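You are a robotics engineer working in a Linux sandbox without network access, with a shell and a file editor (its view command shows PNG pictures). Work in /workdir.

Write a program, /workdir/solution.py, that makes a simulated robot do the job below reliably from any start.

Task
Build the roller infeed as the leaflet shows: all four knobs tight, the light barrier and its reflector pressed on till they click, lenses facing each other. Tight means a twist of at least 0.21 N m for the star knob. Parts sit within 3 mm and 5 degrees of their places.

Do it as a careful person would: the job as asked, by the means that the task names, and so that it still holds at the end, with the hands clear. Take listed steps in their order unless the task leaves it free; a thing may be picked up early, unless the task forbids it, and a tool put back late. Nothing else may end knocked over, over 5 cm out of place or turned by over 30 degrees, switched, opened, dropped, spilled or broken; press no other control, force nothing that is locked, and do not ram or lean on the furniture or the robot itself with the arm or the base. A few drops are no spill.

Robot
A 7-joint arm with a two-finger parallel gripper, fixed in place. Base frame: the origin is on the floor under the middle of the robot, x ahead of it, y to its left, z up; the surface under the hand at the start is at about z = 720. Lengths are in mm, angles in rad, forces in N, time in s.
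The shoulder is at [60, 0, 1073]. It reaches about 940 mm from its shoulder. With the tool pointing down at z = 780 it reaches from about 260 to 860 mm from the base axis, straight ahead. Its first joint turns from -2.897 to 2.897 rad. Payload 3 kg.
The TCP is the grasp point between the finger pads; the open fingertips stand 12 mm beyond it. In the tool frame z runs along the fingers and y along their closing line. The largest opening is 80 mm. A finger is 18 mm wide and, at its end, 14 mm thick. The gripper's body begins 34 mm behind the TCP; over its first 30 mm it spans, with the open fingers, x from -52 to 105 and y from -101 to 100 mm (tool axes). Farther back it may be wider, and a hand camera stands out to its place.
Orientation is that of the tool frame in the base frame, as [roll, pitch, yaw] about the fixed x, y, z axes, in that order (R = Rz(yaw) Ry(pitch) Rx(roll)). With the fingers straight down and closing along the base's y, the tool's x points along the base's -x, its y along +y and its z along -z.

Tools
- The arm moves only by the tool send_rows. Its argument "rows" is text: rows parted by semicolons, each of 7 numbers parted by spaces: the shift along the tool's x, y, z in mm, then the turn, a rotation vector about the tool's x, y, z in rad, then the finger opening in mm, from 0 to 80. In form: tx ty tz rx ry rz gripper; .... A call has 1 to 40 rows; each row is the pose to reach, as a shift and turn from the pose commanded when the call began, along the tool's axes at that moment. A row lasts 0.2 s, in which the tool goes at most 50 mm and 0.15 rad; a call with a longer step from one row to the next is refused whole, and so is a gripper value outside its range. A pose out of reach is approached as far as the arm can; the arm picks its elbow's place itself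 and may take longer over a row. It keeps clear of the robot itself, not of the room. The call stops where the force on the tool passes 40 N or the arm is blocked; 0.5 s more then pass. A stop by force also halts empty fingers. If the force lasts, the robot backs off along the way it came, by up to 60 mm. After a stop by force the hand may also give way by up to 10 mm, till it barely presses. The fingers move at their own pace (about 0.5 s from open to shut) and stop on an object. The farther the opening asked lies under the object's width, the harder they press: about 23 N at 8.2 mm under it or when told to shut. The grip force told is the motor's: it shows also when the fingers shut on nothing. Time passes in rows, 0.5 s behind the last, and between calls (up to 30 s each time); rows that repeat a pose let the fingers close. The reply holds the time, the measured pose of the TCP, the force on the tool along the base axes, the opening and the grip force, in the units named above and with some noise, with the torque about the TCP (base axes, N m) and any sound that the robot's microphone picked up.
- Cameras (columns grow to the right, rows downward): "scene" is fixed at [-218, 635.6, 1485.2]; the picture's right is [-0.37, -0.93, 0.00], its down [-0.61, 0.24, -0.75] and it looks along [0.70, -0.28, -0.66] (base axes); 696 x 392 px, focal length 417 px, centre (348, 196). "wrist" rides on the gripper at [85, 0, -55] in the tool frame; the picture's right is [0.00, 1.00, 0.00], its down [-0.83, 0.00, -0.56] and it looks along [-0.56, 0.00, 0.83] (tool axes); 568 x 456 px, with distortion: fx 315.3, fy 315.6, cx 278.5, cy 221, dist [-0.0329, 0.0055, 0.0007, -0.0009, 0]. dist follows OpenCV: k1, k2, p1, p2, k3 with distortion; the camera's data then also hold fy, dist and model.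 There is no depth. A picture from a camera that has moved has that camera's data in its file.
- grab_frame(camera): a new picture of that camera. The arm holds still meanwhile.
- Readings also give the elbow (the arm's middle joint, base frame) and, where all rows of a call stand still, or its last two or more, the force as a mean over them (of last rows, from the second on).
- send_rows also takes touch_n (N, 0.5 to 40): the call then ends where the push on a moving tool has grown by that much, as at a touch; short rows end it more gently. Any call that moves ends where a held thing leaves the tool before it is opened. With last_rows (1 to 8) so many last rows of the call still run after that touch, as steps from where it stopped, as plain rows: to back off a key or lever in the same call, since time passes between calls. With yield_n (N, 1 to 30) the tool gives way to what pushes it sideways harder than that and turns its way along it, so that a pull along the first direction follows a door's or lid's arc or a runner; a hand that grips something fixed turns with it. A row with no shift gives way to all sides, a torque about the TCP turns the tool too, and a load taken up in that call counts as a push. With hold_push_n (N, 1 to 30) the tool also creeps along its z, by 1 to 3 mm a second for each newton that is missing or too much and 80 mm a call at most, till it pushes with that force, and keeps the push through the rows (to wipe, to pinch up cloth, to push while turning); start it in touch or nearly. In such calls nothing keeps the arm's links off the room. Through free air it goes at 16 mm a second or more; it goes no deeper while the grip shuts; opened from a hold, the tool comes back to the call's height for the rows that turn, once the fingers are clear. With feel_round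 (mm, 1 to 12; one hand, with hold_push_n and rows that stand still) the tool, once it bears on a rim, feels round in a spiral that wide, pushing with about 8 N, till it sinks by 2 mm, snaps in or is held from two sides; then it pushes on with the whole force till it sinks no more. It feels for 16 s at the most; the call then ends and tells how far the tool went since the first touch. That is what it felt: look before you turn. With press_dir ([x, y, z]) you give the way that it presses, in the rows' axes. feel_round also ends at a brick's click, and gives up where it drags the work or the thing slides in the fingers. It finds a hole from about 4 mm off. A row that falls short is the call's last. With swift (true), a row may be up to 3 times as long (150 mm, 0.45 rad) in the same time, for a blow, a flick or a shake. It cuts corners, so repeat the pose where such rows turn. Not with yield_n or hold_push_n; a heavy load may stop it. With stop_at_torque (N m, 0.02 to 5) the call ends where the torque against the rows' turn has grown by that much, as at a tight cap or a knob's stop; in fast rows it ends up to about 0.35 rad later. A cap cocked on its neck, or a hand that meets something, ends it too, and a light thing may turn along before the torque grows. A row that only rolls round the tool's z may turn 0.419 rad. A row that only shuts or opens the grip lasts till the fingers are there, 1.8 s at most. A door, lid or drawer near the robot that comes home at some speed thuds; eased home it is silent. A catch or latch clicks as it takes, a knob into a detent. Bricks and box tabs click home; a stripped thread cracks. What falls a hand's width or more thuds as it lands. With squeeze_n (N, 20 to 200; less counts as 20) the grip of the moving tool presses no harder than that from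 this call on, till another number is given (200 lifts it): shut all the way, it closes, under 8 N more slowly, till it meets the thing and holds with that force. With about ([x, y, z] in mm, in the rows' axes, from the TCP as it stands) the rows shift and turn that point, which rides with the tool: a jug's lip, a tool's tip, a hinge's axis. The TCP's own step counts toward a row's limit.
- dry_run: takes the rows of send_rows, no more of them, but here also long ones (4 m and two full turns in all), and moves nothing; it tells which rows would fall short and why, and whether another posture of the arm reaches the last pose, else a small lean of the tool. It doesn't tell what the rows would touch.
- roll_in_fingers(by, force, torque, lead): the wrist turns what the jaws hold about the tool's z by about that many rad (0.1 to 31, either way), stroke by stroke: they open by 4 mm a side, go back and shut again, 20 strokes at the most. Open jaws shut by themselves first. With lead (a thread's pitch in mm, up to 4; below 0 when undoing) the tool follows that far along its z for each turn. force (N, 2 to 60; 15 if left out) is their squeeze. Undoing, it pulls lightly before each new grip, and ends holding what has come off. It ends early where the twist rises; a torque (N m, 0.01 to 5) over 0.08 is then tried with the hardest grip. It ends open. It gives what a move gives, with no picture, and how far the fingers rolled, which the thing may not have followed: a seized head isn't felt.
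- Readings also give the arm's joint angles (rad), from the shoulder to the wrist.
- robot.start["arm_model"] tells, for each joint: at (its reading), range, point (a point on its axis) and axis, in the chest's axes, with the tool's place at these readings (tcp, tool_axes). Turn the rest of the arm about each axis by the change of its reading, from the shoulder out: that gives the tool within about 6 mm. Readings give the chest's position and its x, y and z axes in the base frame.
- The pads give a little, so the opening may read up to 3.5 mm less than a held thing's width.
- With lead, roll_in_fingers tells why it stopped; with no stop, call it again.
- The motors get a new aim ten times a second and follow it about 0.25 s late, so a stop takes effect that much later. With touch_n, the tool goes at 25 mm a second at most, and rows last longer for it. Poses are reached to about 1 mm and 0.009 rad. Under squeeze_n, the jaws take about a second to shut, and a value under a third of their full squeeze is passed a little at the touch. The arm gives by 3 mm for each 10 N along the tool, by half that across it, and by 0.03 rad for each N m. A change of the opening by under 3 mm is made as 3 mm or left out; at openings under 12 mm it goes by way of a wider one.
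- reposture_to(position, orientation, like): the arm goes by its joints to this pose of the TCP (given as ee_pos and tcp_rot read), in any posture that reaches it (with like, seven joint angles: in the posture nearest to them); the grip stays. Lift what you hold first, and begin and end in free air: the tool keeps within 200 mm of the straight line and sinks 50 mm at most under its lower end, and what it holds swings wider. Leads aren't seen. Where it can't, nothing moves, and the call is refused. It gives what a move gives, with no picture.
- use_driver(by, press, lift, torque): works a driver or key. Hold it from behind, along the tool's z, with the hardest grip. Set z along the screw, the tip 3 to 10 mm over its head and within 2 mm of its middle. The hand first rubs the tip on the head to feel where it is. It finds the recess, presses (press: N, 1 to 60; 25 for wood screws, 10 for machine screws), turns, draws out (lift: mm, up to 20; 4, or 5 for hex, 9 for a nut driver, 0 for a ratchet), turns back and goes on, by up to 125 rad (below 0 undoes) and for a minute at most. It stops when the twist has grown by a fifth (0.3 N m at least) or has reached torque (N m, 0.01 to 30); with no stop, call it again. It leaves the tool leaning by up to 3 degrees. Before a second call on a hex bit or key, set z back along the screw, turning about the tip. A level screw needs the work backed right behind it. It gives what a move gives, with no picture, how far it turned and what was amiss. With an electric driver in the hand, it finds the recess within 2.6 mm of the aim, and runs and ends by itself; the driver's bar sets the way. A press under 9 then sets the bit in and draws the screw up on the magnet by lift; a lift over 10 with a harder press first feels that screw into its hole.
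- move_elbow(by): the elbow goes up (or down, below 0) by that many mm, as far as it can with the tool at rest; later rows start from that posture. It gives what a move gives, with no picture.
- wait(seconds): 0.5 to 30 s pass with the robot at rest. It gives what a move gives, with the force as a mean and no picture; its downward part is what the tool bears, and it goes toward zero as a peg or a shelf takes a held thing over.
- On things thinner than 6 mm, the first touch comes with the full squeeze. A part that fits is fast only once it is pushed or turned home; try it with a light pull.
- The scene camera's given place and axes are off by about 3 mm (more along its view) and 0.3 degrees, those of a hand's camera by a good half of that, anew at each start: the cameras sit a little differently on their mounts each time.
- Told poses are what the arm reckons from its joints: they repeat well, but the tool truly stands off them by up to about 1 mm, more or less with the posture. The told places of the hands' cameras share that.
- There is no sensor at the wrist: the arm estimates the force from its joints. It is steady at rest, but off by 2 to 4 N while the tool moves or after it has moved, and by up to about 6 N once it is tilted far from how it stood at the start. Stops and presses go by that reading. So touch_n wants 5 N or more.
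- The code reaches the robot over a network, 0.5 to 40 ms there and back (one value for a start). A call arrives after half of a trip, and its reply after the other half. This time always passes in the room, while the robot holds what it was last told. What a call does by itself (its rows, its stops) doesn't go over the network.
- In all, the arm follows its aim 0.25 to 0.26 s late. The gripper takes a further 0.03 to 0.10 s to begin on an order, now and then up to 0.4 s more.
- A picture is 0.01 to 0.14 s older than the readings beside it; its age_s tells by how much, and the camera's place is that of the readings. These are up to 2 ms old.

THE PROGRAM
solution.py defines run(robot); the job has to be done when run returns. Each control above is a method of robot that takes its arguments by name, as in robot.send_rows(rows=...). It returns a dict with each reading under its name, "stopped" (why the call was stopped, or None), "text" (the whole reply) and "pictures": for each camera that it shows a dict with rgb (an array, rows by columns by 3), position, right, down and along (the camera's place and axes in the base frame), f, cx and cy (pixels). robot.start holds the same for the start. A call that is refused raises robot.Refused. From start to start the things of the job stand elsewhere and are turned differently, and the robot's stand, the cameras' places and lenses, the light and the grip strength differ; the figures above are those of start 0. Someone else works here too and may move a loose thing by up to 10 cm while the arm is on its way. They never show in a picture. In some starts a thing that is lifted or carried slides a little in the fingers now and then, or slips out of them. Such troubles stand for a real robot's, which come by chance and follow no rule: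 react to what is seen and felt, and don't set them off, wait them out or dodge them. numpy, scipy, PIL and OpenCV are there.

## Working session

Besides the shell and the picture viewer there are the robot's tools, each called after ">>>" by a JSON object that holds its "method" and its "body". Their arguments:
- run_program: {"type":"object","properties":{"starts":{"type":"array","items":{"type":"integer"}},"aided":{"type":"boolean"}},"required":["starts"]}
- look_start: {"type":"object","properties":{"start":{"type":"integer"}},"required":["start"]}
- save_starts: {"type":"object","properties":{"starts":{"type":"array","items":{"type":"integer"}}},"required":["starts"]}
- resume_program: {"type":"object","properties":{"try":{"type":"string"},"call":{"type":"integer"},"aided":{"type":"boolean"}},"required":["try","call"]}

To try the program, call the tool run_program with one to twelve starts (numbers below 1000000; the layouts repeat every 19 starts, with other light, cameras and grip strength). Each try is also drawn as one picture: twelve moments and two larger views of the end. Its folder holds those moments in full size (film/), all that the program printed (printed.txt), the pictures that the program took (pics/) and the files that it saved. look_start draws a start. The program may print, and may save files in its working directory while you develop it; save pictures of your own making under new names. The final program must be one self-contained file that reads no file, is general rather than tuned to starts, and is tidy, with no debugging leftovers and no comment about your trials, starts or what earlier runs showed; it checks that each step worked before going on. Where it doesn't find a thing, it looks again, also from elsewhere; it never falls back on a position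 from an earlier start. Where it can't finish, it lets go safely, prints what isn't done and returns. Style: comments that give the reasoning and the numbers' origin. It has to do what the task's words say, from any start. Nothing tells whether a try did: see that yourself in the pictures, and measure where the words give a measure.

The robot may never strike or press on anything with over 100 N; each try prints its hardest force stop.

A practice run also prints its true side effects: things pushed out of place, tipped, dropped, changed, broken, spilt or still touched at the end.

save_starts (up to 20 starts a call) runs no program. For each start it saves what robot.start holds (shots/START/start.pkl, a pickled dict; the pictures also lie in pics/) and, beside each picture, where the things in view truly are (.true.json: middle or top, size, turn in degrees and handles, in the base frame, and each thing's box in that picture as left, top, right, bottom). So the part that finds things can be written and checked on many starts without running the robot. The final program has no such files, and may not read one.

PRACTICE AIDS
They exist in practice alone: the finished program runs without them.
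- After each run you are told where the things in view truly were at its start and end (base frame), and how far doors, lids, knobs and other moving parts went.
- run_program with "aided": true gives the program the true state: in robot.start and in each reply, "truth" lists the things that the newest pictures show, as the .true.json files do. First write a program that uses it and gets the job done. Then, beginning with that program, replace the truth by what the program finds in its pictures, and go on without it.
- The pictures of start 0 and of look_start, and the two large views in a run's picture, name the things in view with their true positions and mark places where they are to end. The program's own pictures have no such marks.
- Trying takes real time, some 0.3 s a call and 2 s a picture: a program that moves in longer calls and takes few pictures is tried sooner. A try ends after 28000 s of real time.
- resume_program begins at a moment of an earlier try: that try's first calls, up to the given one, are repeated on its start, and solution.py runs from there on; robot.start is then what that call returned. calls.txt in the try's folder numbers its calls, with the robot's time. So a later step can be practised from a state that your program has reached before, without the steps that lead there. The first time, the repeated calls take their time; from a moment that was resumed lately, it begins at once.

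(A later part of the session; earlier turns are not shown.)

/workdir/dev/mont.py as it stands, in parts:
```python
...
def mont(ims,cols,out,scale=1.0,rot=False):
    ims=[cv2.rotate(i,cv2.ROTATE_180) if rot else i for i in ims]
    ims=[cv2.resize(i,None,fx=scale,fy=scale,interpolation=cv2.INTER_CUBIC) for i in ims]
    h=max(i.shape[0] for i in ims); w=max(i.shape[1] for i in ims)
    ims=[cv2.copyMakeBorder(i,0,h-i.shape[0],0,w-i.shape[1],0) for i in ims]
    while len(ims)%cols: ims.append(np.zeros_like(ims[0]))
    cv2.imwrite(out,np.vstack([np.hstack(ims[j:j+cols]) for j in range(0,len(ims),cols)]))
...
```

```bash
cd /workdir; cat dev/h0.py dev/m9.py dev/k1.py dev/lib.py dev/mk.sh
```

```text
# ---- quick harness for mechanics tests ----
import pickle
def down(heading, lean=0.0):
    return turn(Z*heading) @ turn(-Y*lean) @ pose(axes=np.diag([-1.,1,-1]))
def fingers(gap):
    g=gap/2
    o=np.array([(g-1,13),(g+16,13),(g+16,-8),(g+28,-25),(g+28,-40),(g+8,-40),(g+8,-22),(g-1,-11)])
    return Shape('black',Prism(o,-11.5,11.5,'x'),Prism(o*[-1,1],-11.5,11.5,'x'))
SH=np.array([60.,0,1073])
class Arm:
    def __init__(s,robot):
        s.r=robot; s.note(robot.start); s.aim=s.tool.copy(); s.opening=80 if s.gap>75 else 0; s.views=[]; s.mount=np.eye(4); s.f=open('log.txt','w')
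    def note(s,o,tag=''):
        s.last=o; s.tool=pose(o['ee_pos'],Rotation.from_euler('xyz',o['tcp_rot']).as_matrix()); s.gap=o['finger_gap']
        if hasattr(s,'f'): s.f.write('--- '+tag+'\n'+o['text']+'\n'); s.f.flush()
        return o
    def say(s,tag):
        o=s.last; print(tag,'p',o['ee_pos'],'F',o['force'],'T',o['ft_torque'],'gap',o['finger_gap'],o['grip_force'],'stop',o['stopped'])
    def follow(s,poses,**kw):
        for k in range(0,len(poses),40):
            ch=poses[k:k+40]
            rows=';'.join(' '.join('%.4f'%x for x in (*six_of(inverse(s.aim)@T),s.opening)) for T in ch)
            o=s.note(s.r.send_rows(rows=rows,**kw),str(kw)); s.aim=ch[-1]
            e=six_of(inverse(s.aim)@s.tool)
            if o['stopped'] or 'hold_push_n' in kw or np.abs(e[:3]).max()>15:
                s.aim=s.tool.copy(); break
        return o
    def line(s,T,mm=40,rad=0.13,hold=1,**kw):
        d=six_of(inverse(s.aim)@T); n=int(max(1,np.ceil(max(np.linalg.norm(d[:3])/mm,np.linalg.norm(d[3:])/rad))))
        return s.follow([s.aim@nudge(d*k/n) for k in range(1,n+1)]+[T]*hold,**kw)
    def coords(s,T):
        b=bearing(T[:3,3]-SH); L=turn(-Z*b)@pose(axes=T[:3,:3]); ax=np.cross(-Z,L[:3,2]); tilt=unit(ax)*angle_between(-Z,L[:3,2])
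        h=bearing(-(turn(-tilt)@L)[:3,0]); h=wrap(h-0.785)+0.785
        return np.r_[T[:3,3],tilt[:2],h]
    def at(s,c):
        b=bearing(c[:3]-SH); return shift(*c[:3])@turn(Z*b)@turn([c[3],c[4],0])@down(c[5])
    def go(s,T,**kw):
        a,b=s.coords(s.aim),s.coords(T)
        n=int(max(1,np.ceil(max(np.linalg.norm((b-a)[:3])/35,(np.linalg.norm((b-a)[3:])+abs(bearing(a[:3]-SH)-bearing(b[:3]-SH))*1.5)/0.125))))
        return s.follow([s.at(a+(b-a)*k/n) for k in range(1,n+1)]+[T],**kw)
    def over(s,T,z):
        up=s.aim.copy(); up[2,3]=max(up[2,3],TABLE+z); s.line(up,hold=0) if up[2,3]>s.aim[2,3]+1 else 0
        t=T.copy(); t[2,3]=max(T[2,3],TABLE+z); s.go(t)
        if t[2,3]>T[2,3]+1: s.line(T,mm=20)
    def grip(s,w,**kw):
        s.opening=w; return s.follow([s.aim]*3,**kw)
    def look(s,tag=''):
        o=s.r.grab_frame(camera='wrist'); p=o['pictures']['wrist']
        v=View(p,told_camera(p)@s.mount,s.tool.copy(),[(fingers(s.gap),s.tool.copy())]); v.truth=o.get('truth'); v.told=told_camera(p)
        s.views.append(dict(p,tool=s.tool.copy(),gap=s.gap,truth=o.get('truth'),tag=tag,mount=s.mount)); pickle.dump(s.views[-1],open('view%03d.pkl'%(len(s.views)-1),'wb'))
        return v
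def truth_pose(t):
    c=np.array(t['centre'],float); y=np.radians(t['yaw']); n=t['name']
    if n=='roller': return shift(*c)@turn(Z*y)
    if n in('roller frame','guide rail','end stop'): return shift(c[0],c[1],TABLE)@turn(Z*y)
    if n=='star knob': y-=np.pi/2
    return shift(*c)@turn(Z*y)@turn(X*np.pi/2)@shift(0,0,-20.8)
def things(truth,name): return [truth_pose(t) for t in truth if t['name']==name]
def calibrate(a,F):
    h=bearing(F[:3,1]); V=[]
    for x,y,z,dh,lean in ((0,-20,170,0,0),(0,0,160,-1.57,0),(0,0,150,1.57,0.3),(0,-20,130,3.0,0)):
        a.go(F@shift(x,y,z)@inverse(pose(axes=F[:3,:3]))@down(h+dh,lean)); V.append(a.look('cal'))
    def setc(x):
        for v in V: v.camera=v.told@nudge(x[6:])
        return F@nudge(x[:6])
    x=np.zeros(12)
    for reach in (10,6,4,2,2):
        T=setc(x); M=[edge_matches(v,FRAME,T,reach) for v in V]
        def res(x):
            T=setc(x); return np.concatenate([misses(v,T,m) for v,m in zip(V,M)])
        x,C=settle(res,x,[5,5,1,.003,.003,.02,3,3,3,.005,.005,.005],0.6*reach)
    print('cal',x.round(4).tolist()); a.mount=nudge(x[6:]); return setc(x)
def upright(T):
    return shift(*T[:3,3])@turn(Z*bearing(T[:3,0]))
np.set_printoptions(suppress=True,precision=3,linewidth=200)
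def best_heading(a,T,Gs):
    return min(Gs,key=lambda G:abs(a.coords(T@G)[5]-0.5))
def pick(a,shape,T,G,w,spread=(2,2,.3,.003,.003,.04),z=110,rounds=FINE,up=45):
    for attempt in range(3):
        a.opening=w; a.over(shift(0,0,up)@T@G,z); v=a.look('pre')
        T,q,n=fit([v],shape,T,spread,rounds=rounds); print('fit %.2f %d'%(q,n))
        a.line(shift(0,0,20)@T@G,mm=15); a.line(T@G,mm=8); a.say('down'); a.grip(0); a.say('grip'); H=inverse(a.tool)@T
        H=shift(0,-apply(H,apply(G,[0,0,0]))[1],0)@H
        o=a.line(shift(0,0,25)@a.aim,mm=8); a.say('lift')
        if a.gap>1.5: break
    H=inhand(a,shape,H,a.look('held')); return H
def inhand(a,shape,H,v):
    H2,q,n=fit([v],shape,a.tool@H,[1,.3,1,.01,.04,.01],pivot=a.tool,rounds=FINE); H2=inverse(a.tool)@H2; print('in hand',six_of(H2@inverse(H)),'%.2f'%q,n); return H2
def align(a,shape,H,F,goal,up,others=(),z=100):
    a.over(shift(0,0,up+4)@F@goal@inverse(H),z); v=a.look('above'); H=inhand(a,shape,H,v)
    F2,q,n=fit([v],FRAME,F,[1,1,.5,.002,.002,.005],rounds=FINE[1:],others=[(shape,a.tool@H)]+[(s,F@t) for s,t in others]); print('frame',six_of(inverse(F)@F2),'%.2f'%q,n)
    a.line(shift(0,0,up)@F2@goal@inverse(H)); print('err',six_of(inverse(F2@goal)@a.tool@H))
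    return H,F2
def report(v,*names): print([(t['name'],t['centre'],t['yaw'],t['tilt']) for t in v.truth if t['name'] in names])
F0=np.array([[0.7056670372367996, 0.7085411274776087, 0.0018716918005406446, 572.6945983234699], [-0.7085435301296363, 0.7056633360247776, 0.0023069681000667825, 393.64462858575376], [0.0003137974986964609, -0.0029541264598436988, 0.9999955873242585, 720.4340381357036], [0.0, 0.0, 0.0, 1.0]])
M0=np.array([[0.9999784601378083, -0.004342299445864431, -0.00492175740362494, -0.43818300415300965], [0.0043440691517463575, 0.9999905036088375, 0.00034893459069418493, 1.5631331285735177], [0.004920195486211613, -0.00037030752920065384, 0.9999878272002671, 0.10276671306135376], [0.0, 0.0, 0.0, 1.0]])
def T0(name,c,yaw): return truth_pose(dict(name=name,centre=c,yaw=yaw))
def slant(point,al):
    z=-(np.cos(al)*Y+np.sin(al)*Z); x=np.cos(al)*Z-np.sin(al)*Y
    return pose(point,np.c_[x,np.cross(z,x),z])
def stand(a,shape,H,spot,b):
    pass; Hi=inverse(H)
    S=shift(*spot,TABLE)@turn(Z*(b-bearing(Hi[:3,2])))
    t=a.aim.copy(); t[2,3]=TABLE+90; a.line(t); a.go(shift(0,0,45)@S@Hi); a.line(shift(0,0,12)@S@Hi,mm=12); v=a.look('stand'); H=inhand(a,shape,H,v); Hi=inverse(H)
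    S=shift(*spot,TABLE)@turn(Z*(b-bearing(Hi[:3,2])))
    a.line(shift(0,0,5)@S@Hi); a.line(shift(0,0,-3)@S@Hi,mm=1.5,touch_n=5); a.say('touch'); print('err',six_of(inverse(S)@a.tool@H))
    a.grip(a.gap+14); a.say('open'); a.line(a.aim@shift(0,0,-25),mm=8); v=a.look('stood'); a.line(shift(0,0,50)@a.aim)
    return S
F19=np.array([[0.7025912144009416, 0.7115917605880141, 0.00165882785745419, 573.7151798816158], [-0.7115936910412194, 0.7025890871391995, 0.0017301743379687655, 393.97934577712635], [6.570345318958181e-05, -0.002396016727126645, 0.9999971273893238, 720.8559996178274], [0.0, 0.0, 0.0, 1.0]])
M19=np.array([[0.9999694626284532, -0.007709656806978062, -0.0012786721553584514, 0.7017832368990247], [0.007713426551276795, 0.9999658407324963, 0.002969919020723985, 2.677995322847858], [0.0012557314204599487, -0.0029796912709569062, 0.9999947722756001, -3.587630183832963], [0.0, 0.0, 0.0, 1.0]])
CAM=pose([85,0,-54.5],Rotation.from_matrix(np.array([[0,1,0],[-0.8271,0,-0.5621],[-0.5621,0,0.8271]]).T).as_matrix())
def run(robot):
    a=Arm(robot); tr=robot.start['truth']
    if not things(tr,'roller frame'): tr=robot.grab_frame(camera='scene')['truth']
    F=things(tr,'roller frame')[0]
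    if F[:3,1]@(F[:3,3]-SH)<0: F=F@turn(Z*np.pi)
    def view(x,y,d,pitch,tag,dh=0):
        P=apply(F,[x,y,0]); h=bearing(P-SH)+dh; R=down(h,pitch-0.597); C=R@CAM
        a.go(shift(*(P-d*C[:3,2]-C[:3,3]))@R); a.look(tag)
    xs=np.array([330,110,-110,-330])
    if apply(inverse(F),a.tool[:3,3])[0]<0: xs=-xs
    a.line(shift(0,0,1060-a.aim[2,3])@a.aim)
    for x in xs:
        view(x,100,470,0.5,'far'); a.line(a.aim@shift(0,30,0)); a.look('far2')
    for x in xs[::-1]: view(x,-150,400,0.1,'near')
    for x,y,d,p,dh in ((0,0,290,.3,0),(0,0,260,.6,-1.57),(0,0,260,.6,0),(0,0,260,.6,1.57),(0,-10,230,.6,3.0)): view(x,y,d,p,'cal',dh)
    a.f.close(); open('log.txt','w')
from lib import *
np.set_printoptions(suppress=True,precision=3,linewidth=200)
s=pickle.load(open('/workdir/shots/0/start.pkl','rb')); m=s['arm_model']; ch=np.array(s['chest position'])
P=np.array(m['point'])+ch; A=unit(m['axis']); at=np.array(m['at']); T0=pose(np.array(m['tcp'])+ch,Rotation.from_matrix(np.array(m['tool_axes']).T).as_matrix())
def fk(q):
    T=np.eye(4); J=[];
    for p,a,d in zip(P,A,q-at):
        J.append((apply(T,p),T[:3,:3]@a)); T=T@turned_about(np.eye(4),p,a*d)
    T=T@T0
    return T,np.array([np.r_[np.cross(a,T[:3,3]-p)/1000,a] for p,a in J]).T
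def track(q,poses,k=0,rest=None,n=3):
    q=np.array(q)
    for G in poses:
        for _ in range(n):
            T,J=fk(q); e=np.r_[(G[:3,3]-T[:3,3])/1000,turn_of(G@inverse(T))]
            Ji=J.T@np.linalg.inv(J@J.T+1e-6*np.eye(6)); q=q+Ji@e
            if k: q=q+k*(np.eye(7)-Ji@J)@(rest-q)
    return q
if __name__=='__main__':
  L=pickle.load(open('/workdir/runs/012_start0/L.pkl','rb'))
  for q0,T,poses,q1,st,txt,tool in L:
    q1=np.array(q1); T1,J=fk(q1); n=np.linalg.svd(J)[2][-1]; n*=np.sign(n[0])
    print(q1,'pinv diff',(track(q0,poses)-q1)@n,'n',n,np.linalg.norm(T1[:3,3]-tool[:3,3]).round(1),st)
import glob,pickle,sys,json,os
sys.path.insert(0,'/workdir/dev')
from mont import mont
exec(compile(''.join(open(f).read() for f in sorted(glob.glob('/workdir/src/*.py'))),'all.py','exec'))
def draw(view,items,scale=2,others=(),matches=True,gamma=0.75,base=None):
    im=(255*(view.rgb[...,::-1]/255.)**gamma).astype(np.uint8)
    im=cv2.resize(im,None,fx=scale,fy=scale,interpolation=cv2.INTER_CUBIC)
    for shape,T in items:
        eye=apply(inverse(T),view.eye)
        P,run,out=shape.edge_points(eye,3*max(np.linalg.norm(eye-shape.middle),60)/view.focal[0])
        if len(P):
            W=apply(T,P); h=view.hidden(apply(T,P+0.6*out),others)
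            for u in view.project(W[~h]):
                if np.abs(u).max()<3000: cv2.circle(im,tuple(int(x) for x in np.round(((u+.5)*scale-.5)*8)),6,(0,255,255),-1,cv2.LINE_AA,3)
    return im
#!/bin/bash
cd /workdir; cat src/10* src/20* src/25* src/30* dev/h0.py dev/$1.py > solution.py; python -c "import ast;ast.parse(open('solution.py').read())"
```

>>> {"method": "run_program", "body": {"starts": [27,28,29,30,31,32,33,34,35,36,37,38], "aided": true}}

```text
start 27: the program ran to its end; ended at 40 s after 35 calls; force stops 0; side effects: none; picture: runs/021_start27/film.png
truly, at the start (base frame, mm): roller frame middle [291.0, -472.0, 748.0], turned -141.0 degrees; roller middle [274.0, -122.0, 739.0], turned -59.0 degrees; roller middle [380.0, -109.0, 741.0], turned -51.0 degrees; roller middle [411.0, -148.0, 741.0], turned -51.0 degrees; roller middle [442.0, -187.0, 741.0], turned -51.0 degrees; roller middle [473.0, -227.0, 741.0], turned -51.0 degrees; roller middle [582.0, -310.0, 735.0], turned 160.0 degrees; guide rail middle [218.0, -324.0, 734.0], turned -139.0 degrees; guide rail middle [141.0, -294.0, 734.0], turned -145.0 degrees; end stop middle [-17.0, -612.0, 753.0], turned -156.0 degrees; star knob middle [42.0, -559.0, 735.0], turned -18.0 degrees; star knob middle [112.0, -441.0, 735.0], turned 138.0 degrees; star knob middle [-6.0, -466.0, 735.0], turned -46.0 degrees; star knob middle [47.0, -742.0, 735.0], turned -55.0 degrees; light barrier middle [-63.0, -512.0, 730.0], turned -39.0 degrees; reflector middle [120.0, -602.0, 728.0], turned 22.0 degrees
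truly, at the end (base frame, mm): roller frame middle [291.0, -472.0, 748.0], turned -141.0 degrees; roller middle [274.0, -122.0, 739.0], turned -59.0 degrees; roller middle [380.0, -109.0, 741.0], turned -51.0 degrees; roller middle [411.0, -148.0, 741.0], turned -51.0 degrees; roller middle [442.0, -187.0, 741.0], turned -51.0 degrees; roller middle [473.0, -227.0, 741.0], turned -51.0 degrees; roller middle [582.0, -310.0, 735.0], turned 160.0 degrees; guide rail middle [218.0, -324.0, 734.0], turned -139.0 degrees; guide rail middle [141.0, -294.0, 734.0], turned -145.0 degrees; end stop middle [-17.0, -612.0, 753.0], turned -156.0 degrees; star knob middle [42.0, -559.0, 735.0], turned -18.0 degrees; star knob middle [112.0, -441.0, 735.0], turned 138.0 degrees; star knob middle [-6.0, -466.0, 735.0], turned -46.0 degrees; star knob middle [47.0, -742.0, 735.0], turned -55.0 degrees; light barrier middle [-63.0, -512.0, 730.0], turned -39.0 degrees; reflector middle [120.0, -602.0, 728.0], turned 22.0 degrees

start 28: the program ran to its end; ended at 40 s after 35 calls; force stops 0; side effects: none; picture: runs/021_start28/film.png
truly, at the start (base frame, mm): roller frame middle [304.0, -553.0, 748.0], turned -135.0 degrees; roller middle [304.0, -194.0, 741.0], turned -40.0 degrees; roller middle [342.0, -226.0, 741.0], turned -40.0 degrees; roller middle [381.0, -258.0, 741.0], turned -40.0 degrees; roller middle [419.0, -290.0, 741.0], turned -40.0 degrees; roller middle [458.0, -322.0, 741.0], turned -40.0 degrees; roller middle [496.0, -353.0, 741.0], turned -40.0 degrees; guide rail middle [183.0, -416.0, 734.0], turned -139.0 degrees; guide rail middle [140.0, -347.0, 734.0], turned 52.0 degrees; end stop middle [159.0, -837.0, 753.0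], turned 41.0 degrees; star knob middle [-20.0, -691.0, 735.0], turned 57.0 degrees; star knob middle [-93.0, -682.0, 735.0], turned -161.0 degrees; star knob middle [86.0, -546.0, 735.0], turned 34.0 degrees; star knob middle [-169.0, -703.0, 735.0], turned 85.0 degrees; light barrier middle [52.0, -660.0, 730.0], turned -53.0 degrees; reflector middle [41.0, -745.0, 728.0], turned 106.0 degrees
truly, at the end (base frame, mm): roller frame middle [304.0, -553.0, 748.0], turned -135.0 degrees; roller middle [304.0, -194.0, 741.0], turned -40.0 degrees; roller middle [342.0, -226.0, 741.0], turned -40.0 degrees; roller middle [381.0, -258.0, 741.0], turned -40.0 degrees; roller middle [419.0, -290.0, 741.0], turned -40.0 degrees; roller middle [458.0, -322.0, 741.0], turned -40.0 degrees; roller middle [496.0, -353.0, 741.0], turned -40.0 degrees; guide rail middle [183.0, -416.0, 734.0], turned -139.0 degrees; guide rail middle [140.0, -347.0, 734.0], turned 52.0 degrees; end stop middle [159.0, -837.0, 753.0], turned 41.0 degrees; star knob middle [-20.0, -691.0, 735.0], turned 57.0 degrees; star knob middle [-93.0, -682.0, 735.0], turned -161.0 degrees; star knob middle [86.0, -546.0, 735.0], turned 34.0 degrees; star knob middle [-169.0, -703.0, 735.0], turned 85.0 degrees; light barrier middle [52.0, -660.0, 730.0], turned -53.0 degrees; reflector middle [41.0, -745.0, 728.0], turned 106.0 degrees

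start 29: the program ran to its end; ended at 38 s after 35 calls; force stops 0; side effects: none; picture: runs/021_start29/film.png
truly, at the start (base frame, mm): roller frame middle [522.0, 370.0, 748.0], turned 124.0 degrees; roller middle [183.0, 463.0, 741.0], turned 51.0 degrees; roller middle [215.0, 502.0, 741.0], turned 51.0 degrees; roller middle [246.0, 541.0, 741.0], turned 51.0 degrees; roller middle [277.0, 580.0, 741.0], turned 51.0 degrees; roller middle [309.0, 619.0, 741.0], turned 51.0 degrees; roller middle [340.0, 658.0, 741.0], turned 51.0 degrees; guide rail middle [344.0, 326.0, 734.0], turned 131.0 degrees; guide rail middle [312.0, 242.0, 734.0], turned -51.0 degrees; end stop middle [808.0, 169.0, 753.0], turned -67.0 degrees; star knob middle [451.0, 99.0, 735.0], turned 115.0 degrees; star knob middle [627.0, -14.0, 735.0], turned 136.0 degrees; star knob middle [740.0, 284.0, 735.0], turned -106.0 degrees; star knob middle [494.0, 159.0, 735.0], turned -89.0 degrees; light barrier middle [691.0, 112.0, 730.0], turned -131.0 degrees; reflector middle [570.0, 90.0, 728.0], turned 41.0 degrees
truly, at the end (base frame, mm): roller frame middle [522.0, 370.0, 748.0], turned 124.0 degrees; roller middle [183.0, 463.0, 741.0], turned 51.0 degrees; roller middle [215.0, 502.0, 741.0], turned 51.0 degrees; roller middle [246.0, 541.0, 741.0], turned 51.0 degrees; roller middle [277.0, 580.0, 741.0], turned 51.0 degrees; roller middle [309.0, 619.0, 741.0], turned 51.0 degrees; roller middle [340.0, 658.0, 741.0], turned 51.0 degrees; guide rail middle [344.0, 326.0, 734.0], turned 131.0 degrees; guide rail middle [312.0, 242.0, 734.0], turned -51.0 degrees; end stop middle [808.0, 169.0, 753.0], turned -67.0 degrees; star knob middle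 [451.0, 99.0, 735.0], turned 115.0 degrees; star knob middle [627.0, -14.0, 735.0], turned 136.0 degrees; star knob middle [740.0, 284.0, 735.0], turned -106.0 degrees; star knob middle [494.0, 159.0, 735.0], turned -89.0 degrees; light barrier middle [691.0, 112.0, 730.0], turned -131.0 degrees; reflector middle [570.0, 90.0, 728.0], turned 41.0 degrees

start 30: the program ran to its end; ended at 38 s after 35 calls; force stops 0; side effects: none; picture: runs/021_start30/film.png
truly, at the start (base frame, mm): roller frame middle [552.0, 421.0, 748.0], turned -49.0 degrees; roller middle [184.0, 452.0, 741.0], turned 36.0 degrees; roller middle [224.0, 482.0, 741.0], turned 36.0 degrees; roller middle [264.0, 512.0, 741.0], turned 36.0 degrees; roller middle [305.0, 541.0, 741.0], turned 36.0 degrees; roller middle [345.0, 571.0, 741.0], turned 36.0 degrees; roller middle [473.0, 703.0, 735.0], turned -113.0 degrees; guide rail middle [425.0, 323.0, 734.0], turned -41.0 degrees; guide rail middle [377.0, 273.0, 734.0], turned 142.0 degrees; end stop middle [744.0, 21.0, 753.0], turned 152.0 degrees; star knob middle [472.0, 157.0, 735.0], turned 51.0 degrees; star knob middle [808.0, 188.0, 735.0], turned 47.0 degrees; star knob middle [560.0, 155.0, 735.0], turned 165.0 degrees; star knob middle [553.0, 37.0, 735.0], turned 167.0 degrees; light barrier middle [745.0, 313.0, 730.0], turned -4.0 degrees; reflector middle [613.0, 107.0, 728.0], turned 59.0 degrees
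truly, at the end (base frame, mm): roller frame middle [552.0, 421.0, 748.0], turned -49.0 degrees; roller middle [184.0, 452.0, 741.0], turned 36.0 degrees; roller middle [224.0, 482.0, 741.0], turned 36.0 degrees; roller middle [264.0, 512.0, 741.0], turned 36.0 degrees; roller middle [305.0, 541.0, 741.0], turned 36.0 degrees; roller middle [345.0, 571.0, 741.0], turned 36.0 degrees; roller middle [473.0, 703.0, 735.0], turned -113.0 degrees; guide rail middle [425.0, 323.0, 734.0], turned -41.0 degrees; guide rail middle [377.0, 273.0, 734.0], turned 142.0 degrees; end stop middle [744.0, 21.0, 753.0], turned 152.0 degrees; star knob middle [472.0, 157.0, 735.0], turned 51.0 degrees; star knob middle [560.0, 155.0, 735.0], turned 165.0 degrees; star knob middle [553.0, 37.0, 735.0], turned 167.0 degrees; light barrier middle [745.0, 313.0, 730.0], turned -4.0 degrees; reflector middle [613.0, 107.0, 728.0], turned 59.0 degrees; leaflet middle [763.0, 553.0, 853.0], turned -47.0 degrees

start 31: the program ran to its end; ended at 39 s after 35 calls; force stops 0; side effects: none; picture: runs/021_start31/film.png
truly, at the start (base frame, mm): roller frame middle [554.0, 433.0, 748.0], turned -42.0 degrees; roller middle [217.0, 448.0, 741.0], turned 46.0 degrees; roller middle [252.0, 484.0, 741.0], turned 46.0 degrees; roller middle [287.0, 520.0, 741.0], turned 46.0 degrees; roller middle [322.0, 555.0, 741.0], turned 46.0 degrees; roller middle [357.0, 591.0, 741.0], turned 46.0 degrees; roller middle [392.0, 627.0, 741.0], turned 46.0 degrees; guide rail middle [474.0, 267.0, 734.0], turned -48.0 degrees; guide rail middle [346.0, 266.0, 734.0], turned 137.0 degrees; end stop middle [791.0, 186.0, 753.0], turned -144.0 degrees; star knob middle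 [590.0, 115.0, 735.0], turned 23.0 degrees; star knob middle [602.0, 46.0, 735.0], turned -139.0 degrees; star knob middle [633.0, 205.0, 735.0], turned -64.0 degrees; star knob middle [717.0, 304.0, 735.0], turned 32.0 degrees; light barrier middle [688.0, 245.0, 730.0], turned 16.0 degrees; reflector middle [700.0, 137.0, 728.0], turned 144.0 degrees
truly, at the end (base frame, mm): roller frame middle [554.0, 433.0, 748.0], turned -42.0 degrees; roller middle [217.0, 448.0, 741.0], turned 46.0 degrees; roller middle [252.0, 484.0, 741.0], turned 46.0 degrees; roller middle [287.0, 520.0, 741.0], turned 46.0 degrees; roller middle [322.0, 555.0, 741.0], turned 46.0 degrees; roller middle [357.0, 591.0, 741.0], turned 46.0 degrees; roller middle [392.0, 627.0, 741.0], turned 46.0 degrees; guide rail middle [474.0, 267.0, 734.0], turned -48.0 degrees; guide rail middle [346.0, 266.0, 734.0], turned 137.0 degrees; end stop middle [791.0, 186.0, 753.0], turned -144.0 degrees; star knob middle [590.0, 115.0, 735.0], turned 23.0 degrees; star knob middle [602.0, 46.0, 735.0], turned -139.0 degrees; star knob middle [633.0, 205.0, 735.0], turned -64.0 degrees; star knob middle [717.0, 304.0, 735.0], turned 32.0 degrees; light barrier middle [688.0, 245.0, 730.0], turned 16.0 degrees; reflector middle [700.0, 137.0, 728.0], turned 144.0 degrees

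start 32: the program ran to its end; ended at 38 s after 35 calls; force stops 0; side effects: none; picture: runs/021_start32/film.png
truly, at the start (base frame, mm): roller frame middle [497.0, 300.0, 748.0], turned -44.0 degrees; roller middle [152.0, 279.0, 735.0], turned 63.0 degrees; roller middle [188.0, 397.0, 741.0], turned 36.0 degrees; roller middle [228.0, 426.0, 741.0], turned 36.0 degrees; roller middle [269.0, 455.0, 741.0], turned 36.0 degrees; roller middle [310.0, 485.0, 741.0], turned 36.0 degrees; roller middle [431.0, 600.0, 735.0], turned -159.0 degrees; guide rail middle [386.0, 218.0, 734.0], turned -46.0 degrees; guide rail middle [380.0, 143.0, 734.0], turned 133.0 degrees; end stop middle [595.0, 22.0, 753.0], turned -85.0 degrees; star knob middle [709.0, -44.0, 735.0], turned 71.0 degrees; star knob middle [778.0, 123.0, 735.0], turned -122.0 degrees; star knob middle [770.0, 262.0, 735.0], turned -30.0 degrees; star knob middle [626.0, 131.0, 735.0], turned -78.0 degrees; light barrier middle [499.0, -14.0, 730.0], turned 25.0 degrees; reflector middle [697.0, 189.0, 728.0], turned 167.0 degrees
truly, at the end (base frame, mm): roller frame middle [497.0, 300.0, 748.0], turned -44.0 degrees; roller middle [152.0, 279.0, 735.0], turned 63.0 degrees; roller middle [188.0, 397.0, 741.0], turned 36.0 degrees; roller middle [228.0, 426.0, 741.0], turned 36.0 degrees; roller middle [269.0, 455.0, 741.0], turned 36.0 degrees; roller middle [310.0, 485.0, 741.0], turned 36.0 degrees; roller middle [431.0, 600.0, 735.0], turned -159.0 degrees; guide rail middle [386.0, 218.0, 734.0], turned -46.0 degrees; guide rail middle [380.0, 143.0, 734.0], turned 133.0 degrees; end stop middle [595.0, 22.0, 753.0], turned -85.0 degrees; star knob middle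 [709.0, -44.0, 735.0], turned 71.0 degrees; star knob middle [626.0, 131.0, 735.0], turned -78.0 degrees; light barrier middle [499.0, -14.0, 730.0], turned 25.0 degrees; leaflet middle [648.0, 554.0, 853.0], turned -45.0 degrees; roller board middle [249.0, 441.0, 726.0], turned -54.0 degrees

start 33: the program ran to its end; ended at 38 s after 35 calls; force stops 0; side effects: none; picture: runs/021_start33/film.png
truly, at the start (base frame, mm): roller frame middle [461.0, 493.0, 748.0], turned -47.0 degrees; roller middle [144.0, 542.0, 741.0], turned 48.0 degrees; roller middle [177.0, 579.0, 741.0], turned 48.0 degrees; roller middle [210.0, 616.0, 741.0], turned 48.0 degrees; roller middle [244.0, 653.0, 741.0], turned 48.0 degrees; roller middle [277.0, 691.0, 741.0], turned 48.0 degrees; roller middle [310.0, 728.0, 741.0], turned 48.0 degrees; guide rail middle [342.0, 403.0, 734.0], turned -50.0 degrees; guide rail middle [327.0, 307.0, 734.0], turned 136.0 degrees; end stop middle [728.0, 360.0, 753.0], turned 17.0 degrees; star knob middle [620.0, 348.0, 735.0], turned -134.0 degrees; star knob middle [566.0, 178.0, 735.0], turned -66.0 degrees; star knob middle [729.0, 189.0, 735.0], turned -172.0 degrees; star knob middle [495.0, 157.0, 735.0], turned -55.0 degrees; light barrier middle [595.0, 261.0, 730.0], turned 32.0 degrees; reflector middle [461.0, 277.0, 728.0], turned 33.0 degrees
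truly, at the end (base frame, mm): roller frame middle [461.0, 493.0, 748.0], turned -47.0 degrees; roller middle [144.0, 542.0, 741.0], turned 48.0 degrees; roller middle [177.0, 579.0, 741.0], turned 48.0 degrees; roller middle [210.0, 616.0, 741.0], turned 48.0 degrees; roller middle [244.0, 653.0, 741.0], turned 48.0 degrees; roller middle [277.0, 691.0, 741.0], turned 48.0 degrees; roller middle [310.0, 728.0, 741.0], turned 48.0 degrees; guide rail middle [342.0, 403.0, 734.0], turned -50.0 degrees; guide rail middle [327.0, 307.0, 734.0], turned 136.0 degrees; end stop middle [728.0, 360.0, 753.0], turned 17.0 degrees; star knob middle [620.0, 348.0, 735.0], turned -134.0 degrees; star knob middle [566.0, 178.0, 735.0], turned -66.0 degrees; star knob middle [729.0, 189.0, 735.0], turned -172.0 degrees; star knob middle [495.0, 157.0, 735.0], turned -55.0 degrees; light barrier middle [595.0, 261.0, 730.0], turned 32.0 degrees; reflector middle [461.0, 277.0, 728.0], turned 33.0 degrees

start 34: the program ran to its end; ended at 39 s after 35 calls; force stops 0; side effects: none; picture: runs/021_start34/film.png
truly, at the start (base frame, mm): roller frame middle [450.0, 450.0, 748.0], turned -44.0 degrees; roller middle [75.0, 492.0, 741.0], turned 38.0 degrees; roller middle [114.0, 523.0, 741.0], turned 38.0 degrees; roller middle [153.0, 554.0, 741.0], turned 38.0 degrees; roller middle [193.0, 585.0, 741.0], turned 38.0 degrees; roller middle [345.0, 696.0, 735.0], turned 27.0 degrees; roller middle [271.0, 646.0, 741.0], turned 38.0 degrees; guide rail middle [311.0, 385.0, 734.0], turned -50.0 degrees; guide rail middle [243.0, 343.0, 734.0], turned -43.0 degrees; end stop middle [586.0, 202.0, 753.0], turned 155.0 degrees; star knob middle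 [515.0, 233.0, 735.0], turned -99.0 degrees; star knob middle [397.0, 218.0, 735.0], turned 166.0 degrees; star knob middle [656.0, 155.0, 735.0], turned 41.0 degrees; star knob middle [553.0, 73.0, 735.0], turned 91.0 degrees; light barrier middle [717.0, 314.0, 730.0], turned 57.0 degrees; reflector middle [494.0, 119.0, 728.0], turned 93.0 degrees
truly, at the end (base frame, mm): roller frame middle [450.0, 450.0, 748.0], turned -44.0 degrees; roller middle [75.0, 492.0, 741.0], turned 38.0 degrees; roller middle [114.0, 523.0, 741.0], turned 38.0 degrees; roller middle [153.0, 554.0, 741.0], turned 38.0 degrees; roller middle [193.0, 585.0, 741.0], turned 38.0 degrees; roller middle [345.0, 696.0, 735.0], turned 27.0 degrees; roller middle [271.0, 646.0, 741.0], turned 38.0 degrees; guide rail middle [311.0, 385.0, 734.0], turned -50.0 degrees; guide rail middle [243.0, 343.0, 734.0], turned -43.0 degrees; end stop middle [586.0, 202.0, 753.0], turned 155.0 degrees; star knob middle [515.0, 233.0, 735.0], turned -99.0 degrees; star knob middle [397.0, 218.0, 735.0], turned 166.0 degrees; star knob middle [656.0, 155.0, 735.0], turned 41.0 degrees; star knob middle [553.0, 73.0, 735.0], turned 91.0 degrees; reflector middle [494.0, 119.0, 728.0], turned 93.0 degrees; leaflet middle [603.0, 671.0, 853.0], turned -47.0 degrees

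start 35: the program ran to its end; ended at 42 s after 35 calls; force stops 0; side effects: none; picture: runs/021_start35/film.png
truly, at the start (base frame, mm): roller frame middle [492.0, 477.0, 748.0], turned -41.0 degrees; roller middle [108.0, 508.0, 735.0], turned -143.0 degrees; roller middle [195.0, 591.0, 741.0], turned 39.0 degrees; roller middle [234.0, 622.0, 741.0], turned 39.0 degrees; roller middle [273.0, 654.0, 741.0], turned 39.0 degrees; roller middle [312.0, 685.0, 741.0], turned 39.0 degrees; roller middle [350.0, 717.0, 741.0], turned 39.0 degrees; guide rail middle [336.0, 422.0, 734.0], turned -40.0 degrees; guide rail middle [286.0, 350.0, 734.0], turned 131.0 degrees; end stop middle [647.0, 329.0, 753.0], turned 134.0 degrees; star knob middle [436.0, 201.0, 735.0], turned -44.0 degrees; star knob middle [530.0, 145.0, 735.0], turned 179.0 degrees; star knob middle [579.0, 209.0, 735.0], turned -22.0 degrees; star knob middle [604.0, 96.0, 735.0], turned 34.0 degrees; light barrier middle [497.0, 272.0, 730.0], turned -92.0 degrees; reflector middle [678.0, 227.0, 728.0], turned -76.0 degrees
truly, at the end (base frame, mm): roller frame middle [492.0, 477.0, 748.0], turned -41.0 degrees; roller middle [108.0, 508.0, 735.0], turned -143.0 degrees; roller middle [195.0, 591.0, 741.0], turned 39.0 degrees; roller middle [234.0, 622.0, 741.0], turned 39.0 degrees; roller middle [273.0, 654.0, 741.0], turned 39.0 degrees; roller middle [312.0, 685.0, 741.0], turned 39.0 degrees; roller middle [350.0, 717.0, 741.0], turned 39.0 degrees; guide rail middle [336.0, 422.0, 734.0], turned -40.0 degrees; guide rail middle [286.0, 350.0, 734.0], turned 131.0 degrees; end stop middle [647.0, 329.0, 753.0], turned 134.0 degrees; star knob middle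 [436.0, 201.0, 735.0], turned -44.0 degrees; star knob middle [530.0, 145.0, 735.0], turned 179.0 degrees; star knob middle [579.0, 209.0, 735.0], turned -22.0 degrees; star knob middle [604.0, 96.0, 735.0], turned 34.0 degrees; light barrier middle [497.0, 272.0, 730.0], turned -92.0 degrees; reflector middle [678.0, 227.0, 728.0], turned -76.0 degrees

start 36: the program ran to its end; ended at 39 s after 35 calls; force stops 0; side effects: none; picture: runs/021_start36/film.png
truly, at the start (base frame, mm): roller frame middle [447.0, 403.0, 748.0], turned -49.0 degrees; roller middle [183.0, 351.0, 735.0], turned 136.0 degrees; roller middle [120.0, 444.0, 741.0], turned 51.0 degrees; roller middle [151.0, 482.0, 741.0], turned 51.0 degrees; roller middle [183.0, 521.0, 741.0], turned 51.0 degrees; roller middle [215.0, 560.0, 741.0], turned 51.0 degrees; roller middle [352.0, 719.0, 735.0], turned 175.0 degrees; guide rail middle [390.0, 200.0, 734.0], turned -44.0 degrees; guide rail middle [292.0, 222.0, 734.0], turned 134.0 degrees; end stop middle [617.0, 222.0, 753.0], turned 89.0 degrees; star knob middle [581.0, 50.0, 735.0], turned -3.0 degrees; star knob middle [532.0, 169.0, 735.0], turned 71.0 degrees; star knob middle [701.0, 144.0, 735.0], turned -73.0 degrees; star knob middle [498.0, -4.0, 735.0], turned 131.0 degrees; light barrier middle [782.0, 234.0, 730.0], turned -157.0 degrees; reflector middle [382.0, 66.0, 728.0], turned -46.0 degrees
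truly, at the end (base frame, mm): roller frame middle [447.0, 403.0, 748.0], turned -49.0 degrees; roller middle [183.0, 351.0, 735.0], turned 136.0 degrees; roller middle [120.0, 444.0, 741.0], turned 51.0 degrees; roller middle [151.0, 482.0, 741.0], turned 51.0 degrees; roller middle [183.0, 521.0, 741.0], turned 51.0 degrees; roller middle [215.0, 560.0, 741.0], turned 51.0 degrees; roller middle [352.0, 719.0, 735.0], turned 175.0 degrees; guide rail middle [390.0, 200.0, 734.0], turned -44.0 degrees; guide rail middle [292.0, 222.0, 734.0], turned 134.0 degrees; end stop middle [617.0, 222.0, 753.0], turned 89.0 degrees; star knob middle [581.0, 50.0, 735.0], turned -3.0 degrees; star knob middle [532.0, 169.0, 735.0], turned 71.0 degrees; star knob middle [701.0, 144.0, 735.0], turned -73.0 degrees; star knob middle [498.0, -4.0, 735.0], turned 131.0 degrees; light barrier middle [782.0, 234.0, 730.0], turned -157.0 degrees; reflector middle [382.0, 66.0, 728.0], turned -46.0 degrees

start 37: the program ran to its end; ended at 41 s after 35 calls; force stops 0; side effects: none; picture: runs/021_start37/film.png
truly, at the start (base frame, mm): roller frame middle [577.0, 399.0, 748.0], turned -48.0 degrees; roller middle [243.0, 408.0, 741.0], turned 44.0 degrees; roller middle [278.0, 443.0, 741.0], turned 44.0 degrees; roller middle [314.0, 478.0, 741.0], turned 44.0 degrees; roller middle [350.0, 513.0, 741.0], turned 44.0 degrees; roller middle [386.0, 548.0, 741.0], turned 44.0 degrees; roller middle [425.0, 740.0, 735.0], turned -84.0 degrees; guide rail middle [459.0, 292.0, 734.0], turned -42.0 degrees; guide rail middle [421.0, 234.0, 734.0], turned 140.0 degrees; end stop middle [882.0, 272.0, 753.0], turned -155.0 degrees; star knob middle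 [641.0, 0.0, 735.0], turned -149.0 degrees; star knob middle [665.0, 85.0, 735.0], turned 93.0 degrees; star knob middle [761.0, 249.0, 735.0], turned 20.0 degrees; star knob middle [578.0, 172.0, 735.0], turned 16.0 degrees; light barrier middle [761.0, 147.0, 730.0], turned 112.0 degrees; reflector middle [782.0, 24.0, 728.0], turned -40.0 degrees
truly, at the end (base frame, mm): roller frame middle [577.0, 399.0, 748.0], turned -48.0 degrees; roller middle [243.0, 408.0, 741.0], turned 44.0 degrees; roller middle [278.0, 443.0, 741.0], turned 44.0 degrees; roller middle [314.0, 478.0, 741.0], turned 44.0 degrees; roller middle [350.0, 513.0, 741.0], turned 44.0 degrees; roller middle [386.0, 548.0, 741.0], turned 44.0 degrees; roller middle [425.0, 740.0, 735.0], turned -84.0 degrees; guide rail middle [459.0, 292.0, 734.0], turned -42.0 degrees; guide rail middle [421.0, 234.0, 734.0], turned 140.0 degrees; end stop middle [882.0, 272.0, 753.0], turned -155.0 degrees; star knob middle [641.0, 0.0, 735.0], turned -149.0 degrees; star knob middle [665.0, 85.0, 735.0], turned 93.0 degrees; star knob middle [761.0, 249.0, 735.0], turned 20.0 degrees; star knob middle [578.0, 172.0, 735.0], turned 16.0 degrees; light barrier middle [761.0, 147.0, 730.0], turned 112.0 degrees; reflector middle [782.0, 24.0, 728.0], turned -40.0 degrees

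start 38: the program ran to its end; ended at 39 s after 35 calls; force stops 0; side effects: none; picture: runs/021_start38/film.png
truly, at the start (base frame, mm): roller frame middle [574.0, 394.0, 748.0], turned -45.0 degrees; roller middle [194.0, 463.0, 741.0], turned 44.0 degrees; roller middle [230.0, 498.0, 741.0], turned 44.0 degrees; roller middle [266.0, 533.0, 741.0], turned 44.0 degrees; roller middle [273.0, 319.0, 735.0], turned -135.0 degrees; roller middle [325.0, 616.0, 741.0], turned 44.0 degrees; roller middle [466.0, 727.0, 735.0], turned -12.0 degrees; guide rail middle [410.0, 357.0, 734.0], turned -49.0 degrees; guide rail middle [376.0, 304.0, 734.0], turned 138.0 degrees; end stop middle [878.0, 148.0, 753.0], turned 66.0 degrees; star knob middle [722.0, 63.0, 735.0], turned -27.0 degrees; star knob middle [784.0, 254.0, 735.0], turned 107.0 degrees; star knob middle [574.0, 104.0, 735.0], turned -34.0 degrees; star knob middle [735.0, 212.0, 735.0], turned 115.0 degrees; light barrier middle [638.0, 135.0, 730.0], turned -55.0 degrees; reflector middle [668.0, 11.0, 728.0], turned -136.0 degrees
truly, at the end (base frame, mm): roller frame middle [574.0, 394.0, 748.0], turned -45.0 degrees; roller middle [194.0, 463.0, 741.0], turned 44.0 degrees; roller middle [230.0, 498.0, 741.0], turned 44.0 degrees; roller middle [266.0, 533.0, 741.0], turned 44.0 degrees; roller middle [273.0, 319.0, 735.0], turned -135.0 degrees; roller middle [325.0, 616.0, 741.0], turned 44.0 degrees; roller middle [466.0, 727.0, 735.0], turned -12.0 degrees; guide rail middle [410.0, 357.0, 734.0], turned -49.0 degrees; guide rail middle [376.0, 304.0, 734.0], turned 138.0 degrees; end stop middle [878.0, 148.0, 753.0], turned 66.0 degrees; star knob middle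 [722.0, 63.0, 735.0], turned -27.0 degrees; star knob middle [784.0, 254.0, 735.0], turned 107.0 degrees; star knob middle [574.0, 104.0, 735.0], turned -34.0 degrees; star knob middle [735.0, 212.0, 735.0], turned 115.0 degrees; light barrier middle [638.0, 135.0, 730.0], turned -55.0 degrees; reflector middle [668.0, 11.0, 728.0], turned -136.0 degrees
```

```bash
cd /workdir; cat dev/mont.py; cat > dev/sv.py <<'E'
from lib import *
def load(start):
    d=glob.glob('/workdir/runs/02[01]_start%d'%start)[0]
    return [pickle.load(open(f,'rb')) for f in sorted(glob.glob(d+'/view*.pkl'))]
if __name__=='__main__':
    P=load(int(sys.argv[1])); idx=eval(sys.argv[2])
    ims=[np.asarray(P[i]['rgb'])[...,2::-1] for i in idx]
    while len(ims)%3: ims.append(ims[0]*0)
    cv2.imwrite('/workdir/v/a.png',np.vstack([np.hstack(ims[k:k+3]) for k in range(0,len(ims),3)]))
E
cd dev; python sv.py 20 '[0,2,4,6,8,9,10,11,12]'
```

```text
import sys,cv2,numpy as np,pickle
def mont(ims,cols,out,scale=1.0,rot=False):
    ims=[cv2.rotate(i,cv2.ROTATE_180) if rot else i for i in ims]
    ims=[cv2.resize(i,None,fx=scale,fy=scale,interpolation=cv2.INTER_CUBIC) for i in ims]
    h=max(i.shape[0] for i in ims); w=max(i.shape[1] for i in ims)
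    ims=[cv2.copyMakeBorder(i,0,h-i.shape[0],0,w-i.shape[1],0) for i in ims]
    while len(ims)%cols: ims.append(np.zeros_like(ims[0]))
    cv2.imwrite(out,np.vstack([np.hstack(ims[j:j+cols]) for j in range(0,len(ims),cols)]))
if __name__=='__main__':
    S=pickle.load(open(sys.argv[1]+'/shots.pkl','rb'))
    idx=[int(x) for x in sys.argv[2].split(',')]
    mont([np.ascontiguousarray(S[i]['rgb'][...,::-1]) for i in idx],int(sys.argv[3]),sys.argv[5],float(sys.argv[4]),True)
```

View /workdir/v/a.png

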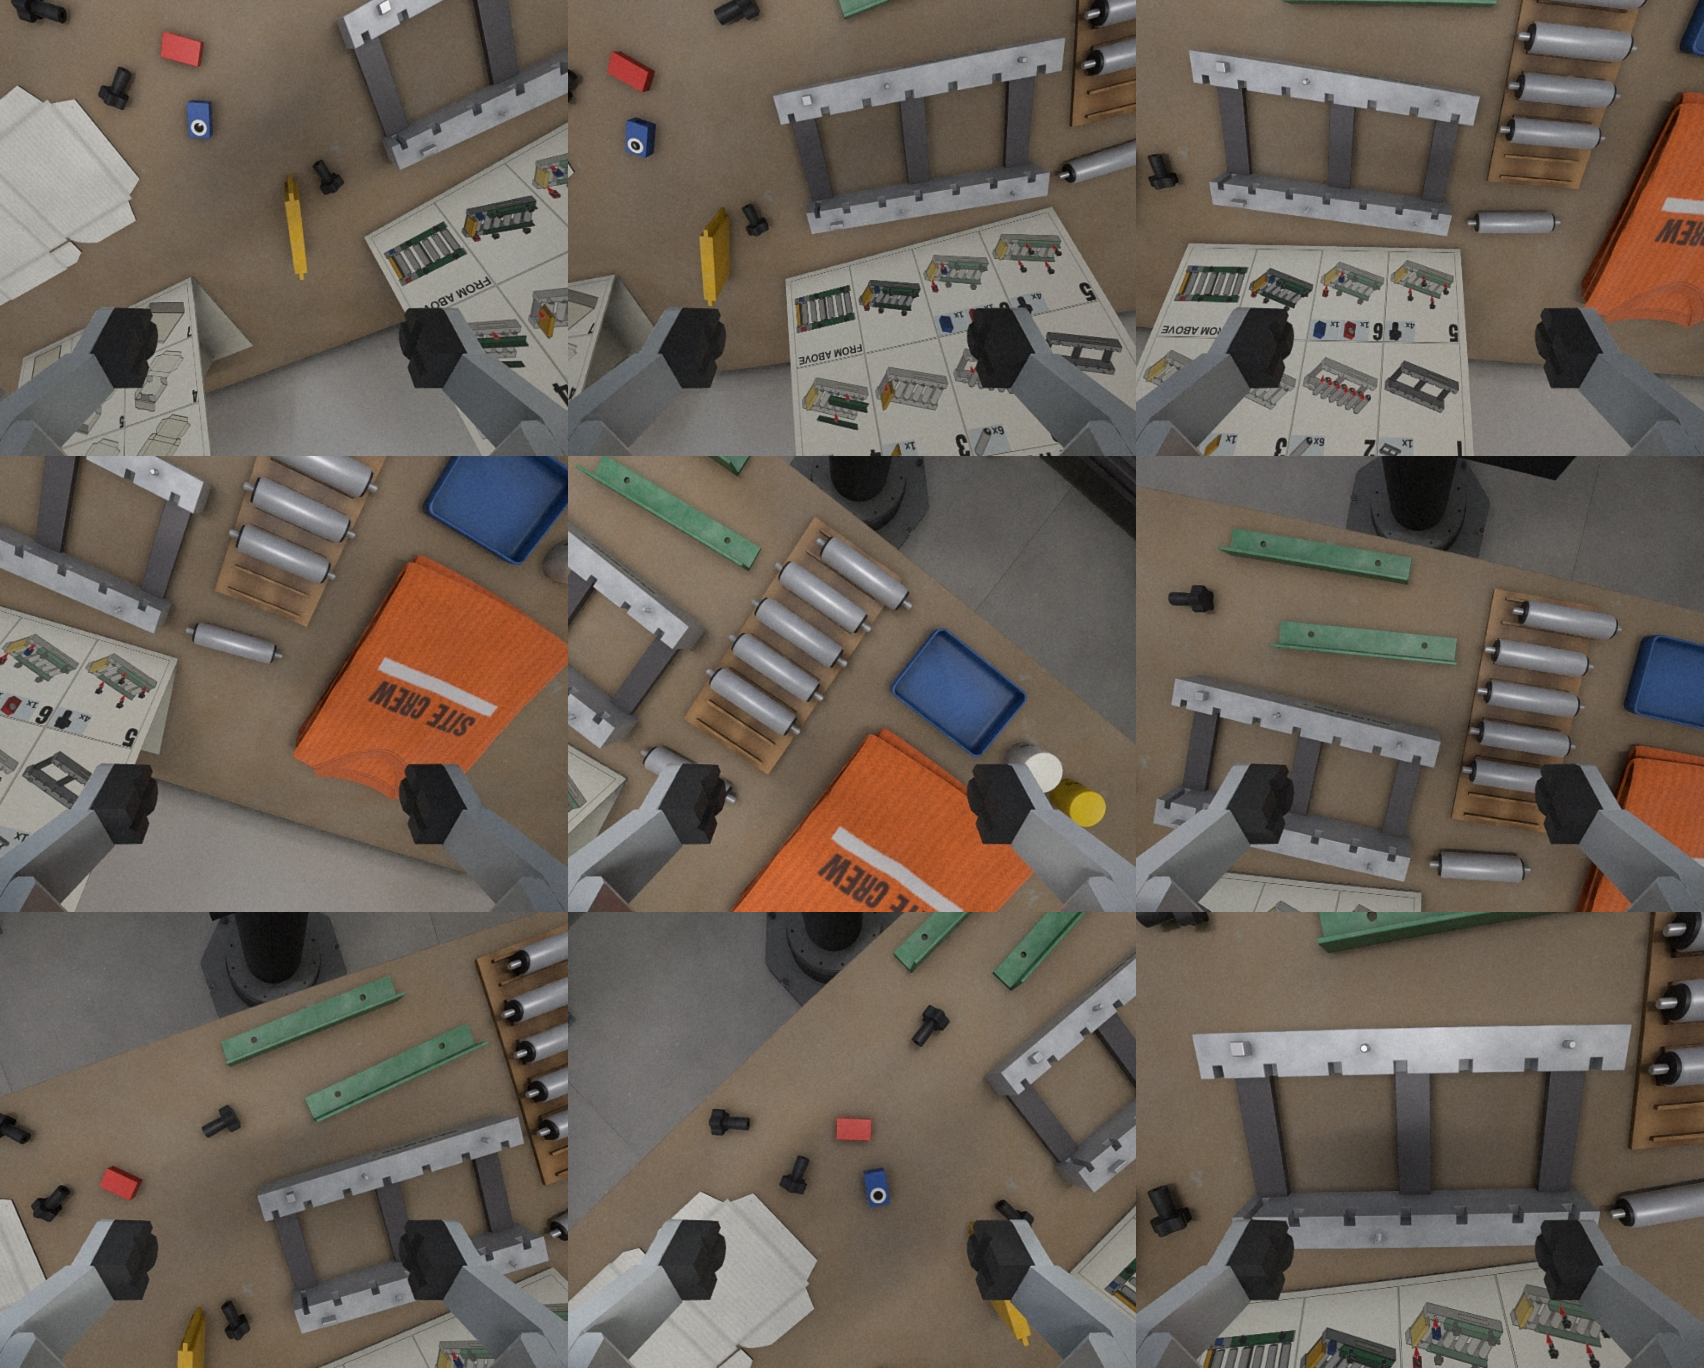

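View /workdir/start0/pics/000_scene.png

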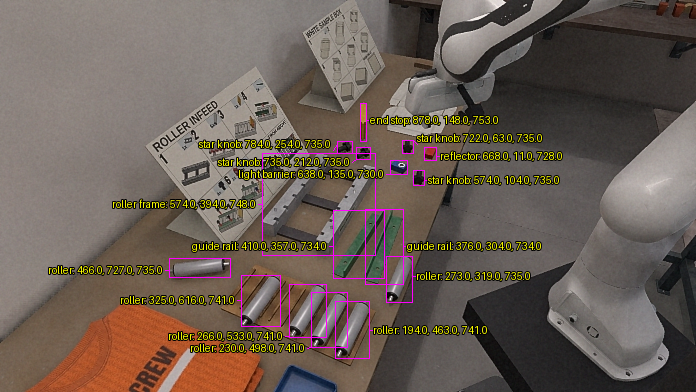

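```bash
cd /workdir/dev; cat > t6.py <<'E'
from lib import *
ims=[]
for k in range(19):
    s=pickle.load(open('/workdir/shots/%d/start.pkl'%k,'rb')); ims.append(np.ascontiguousarray(np.asarray(s['pictures']['scene']['rgb'])[...,::-1]))
mont(ims,4,'/workdir/v/a.png',0.68)
E
python t6.py
```

```text
(no output)
```

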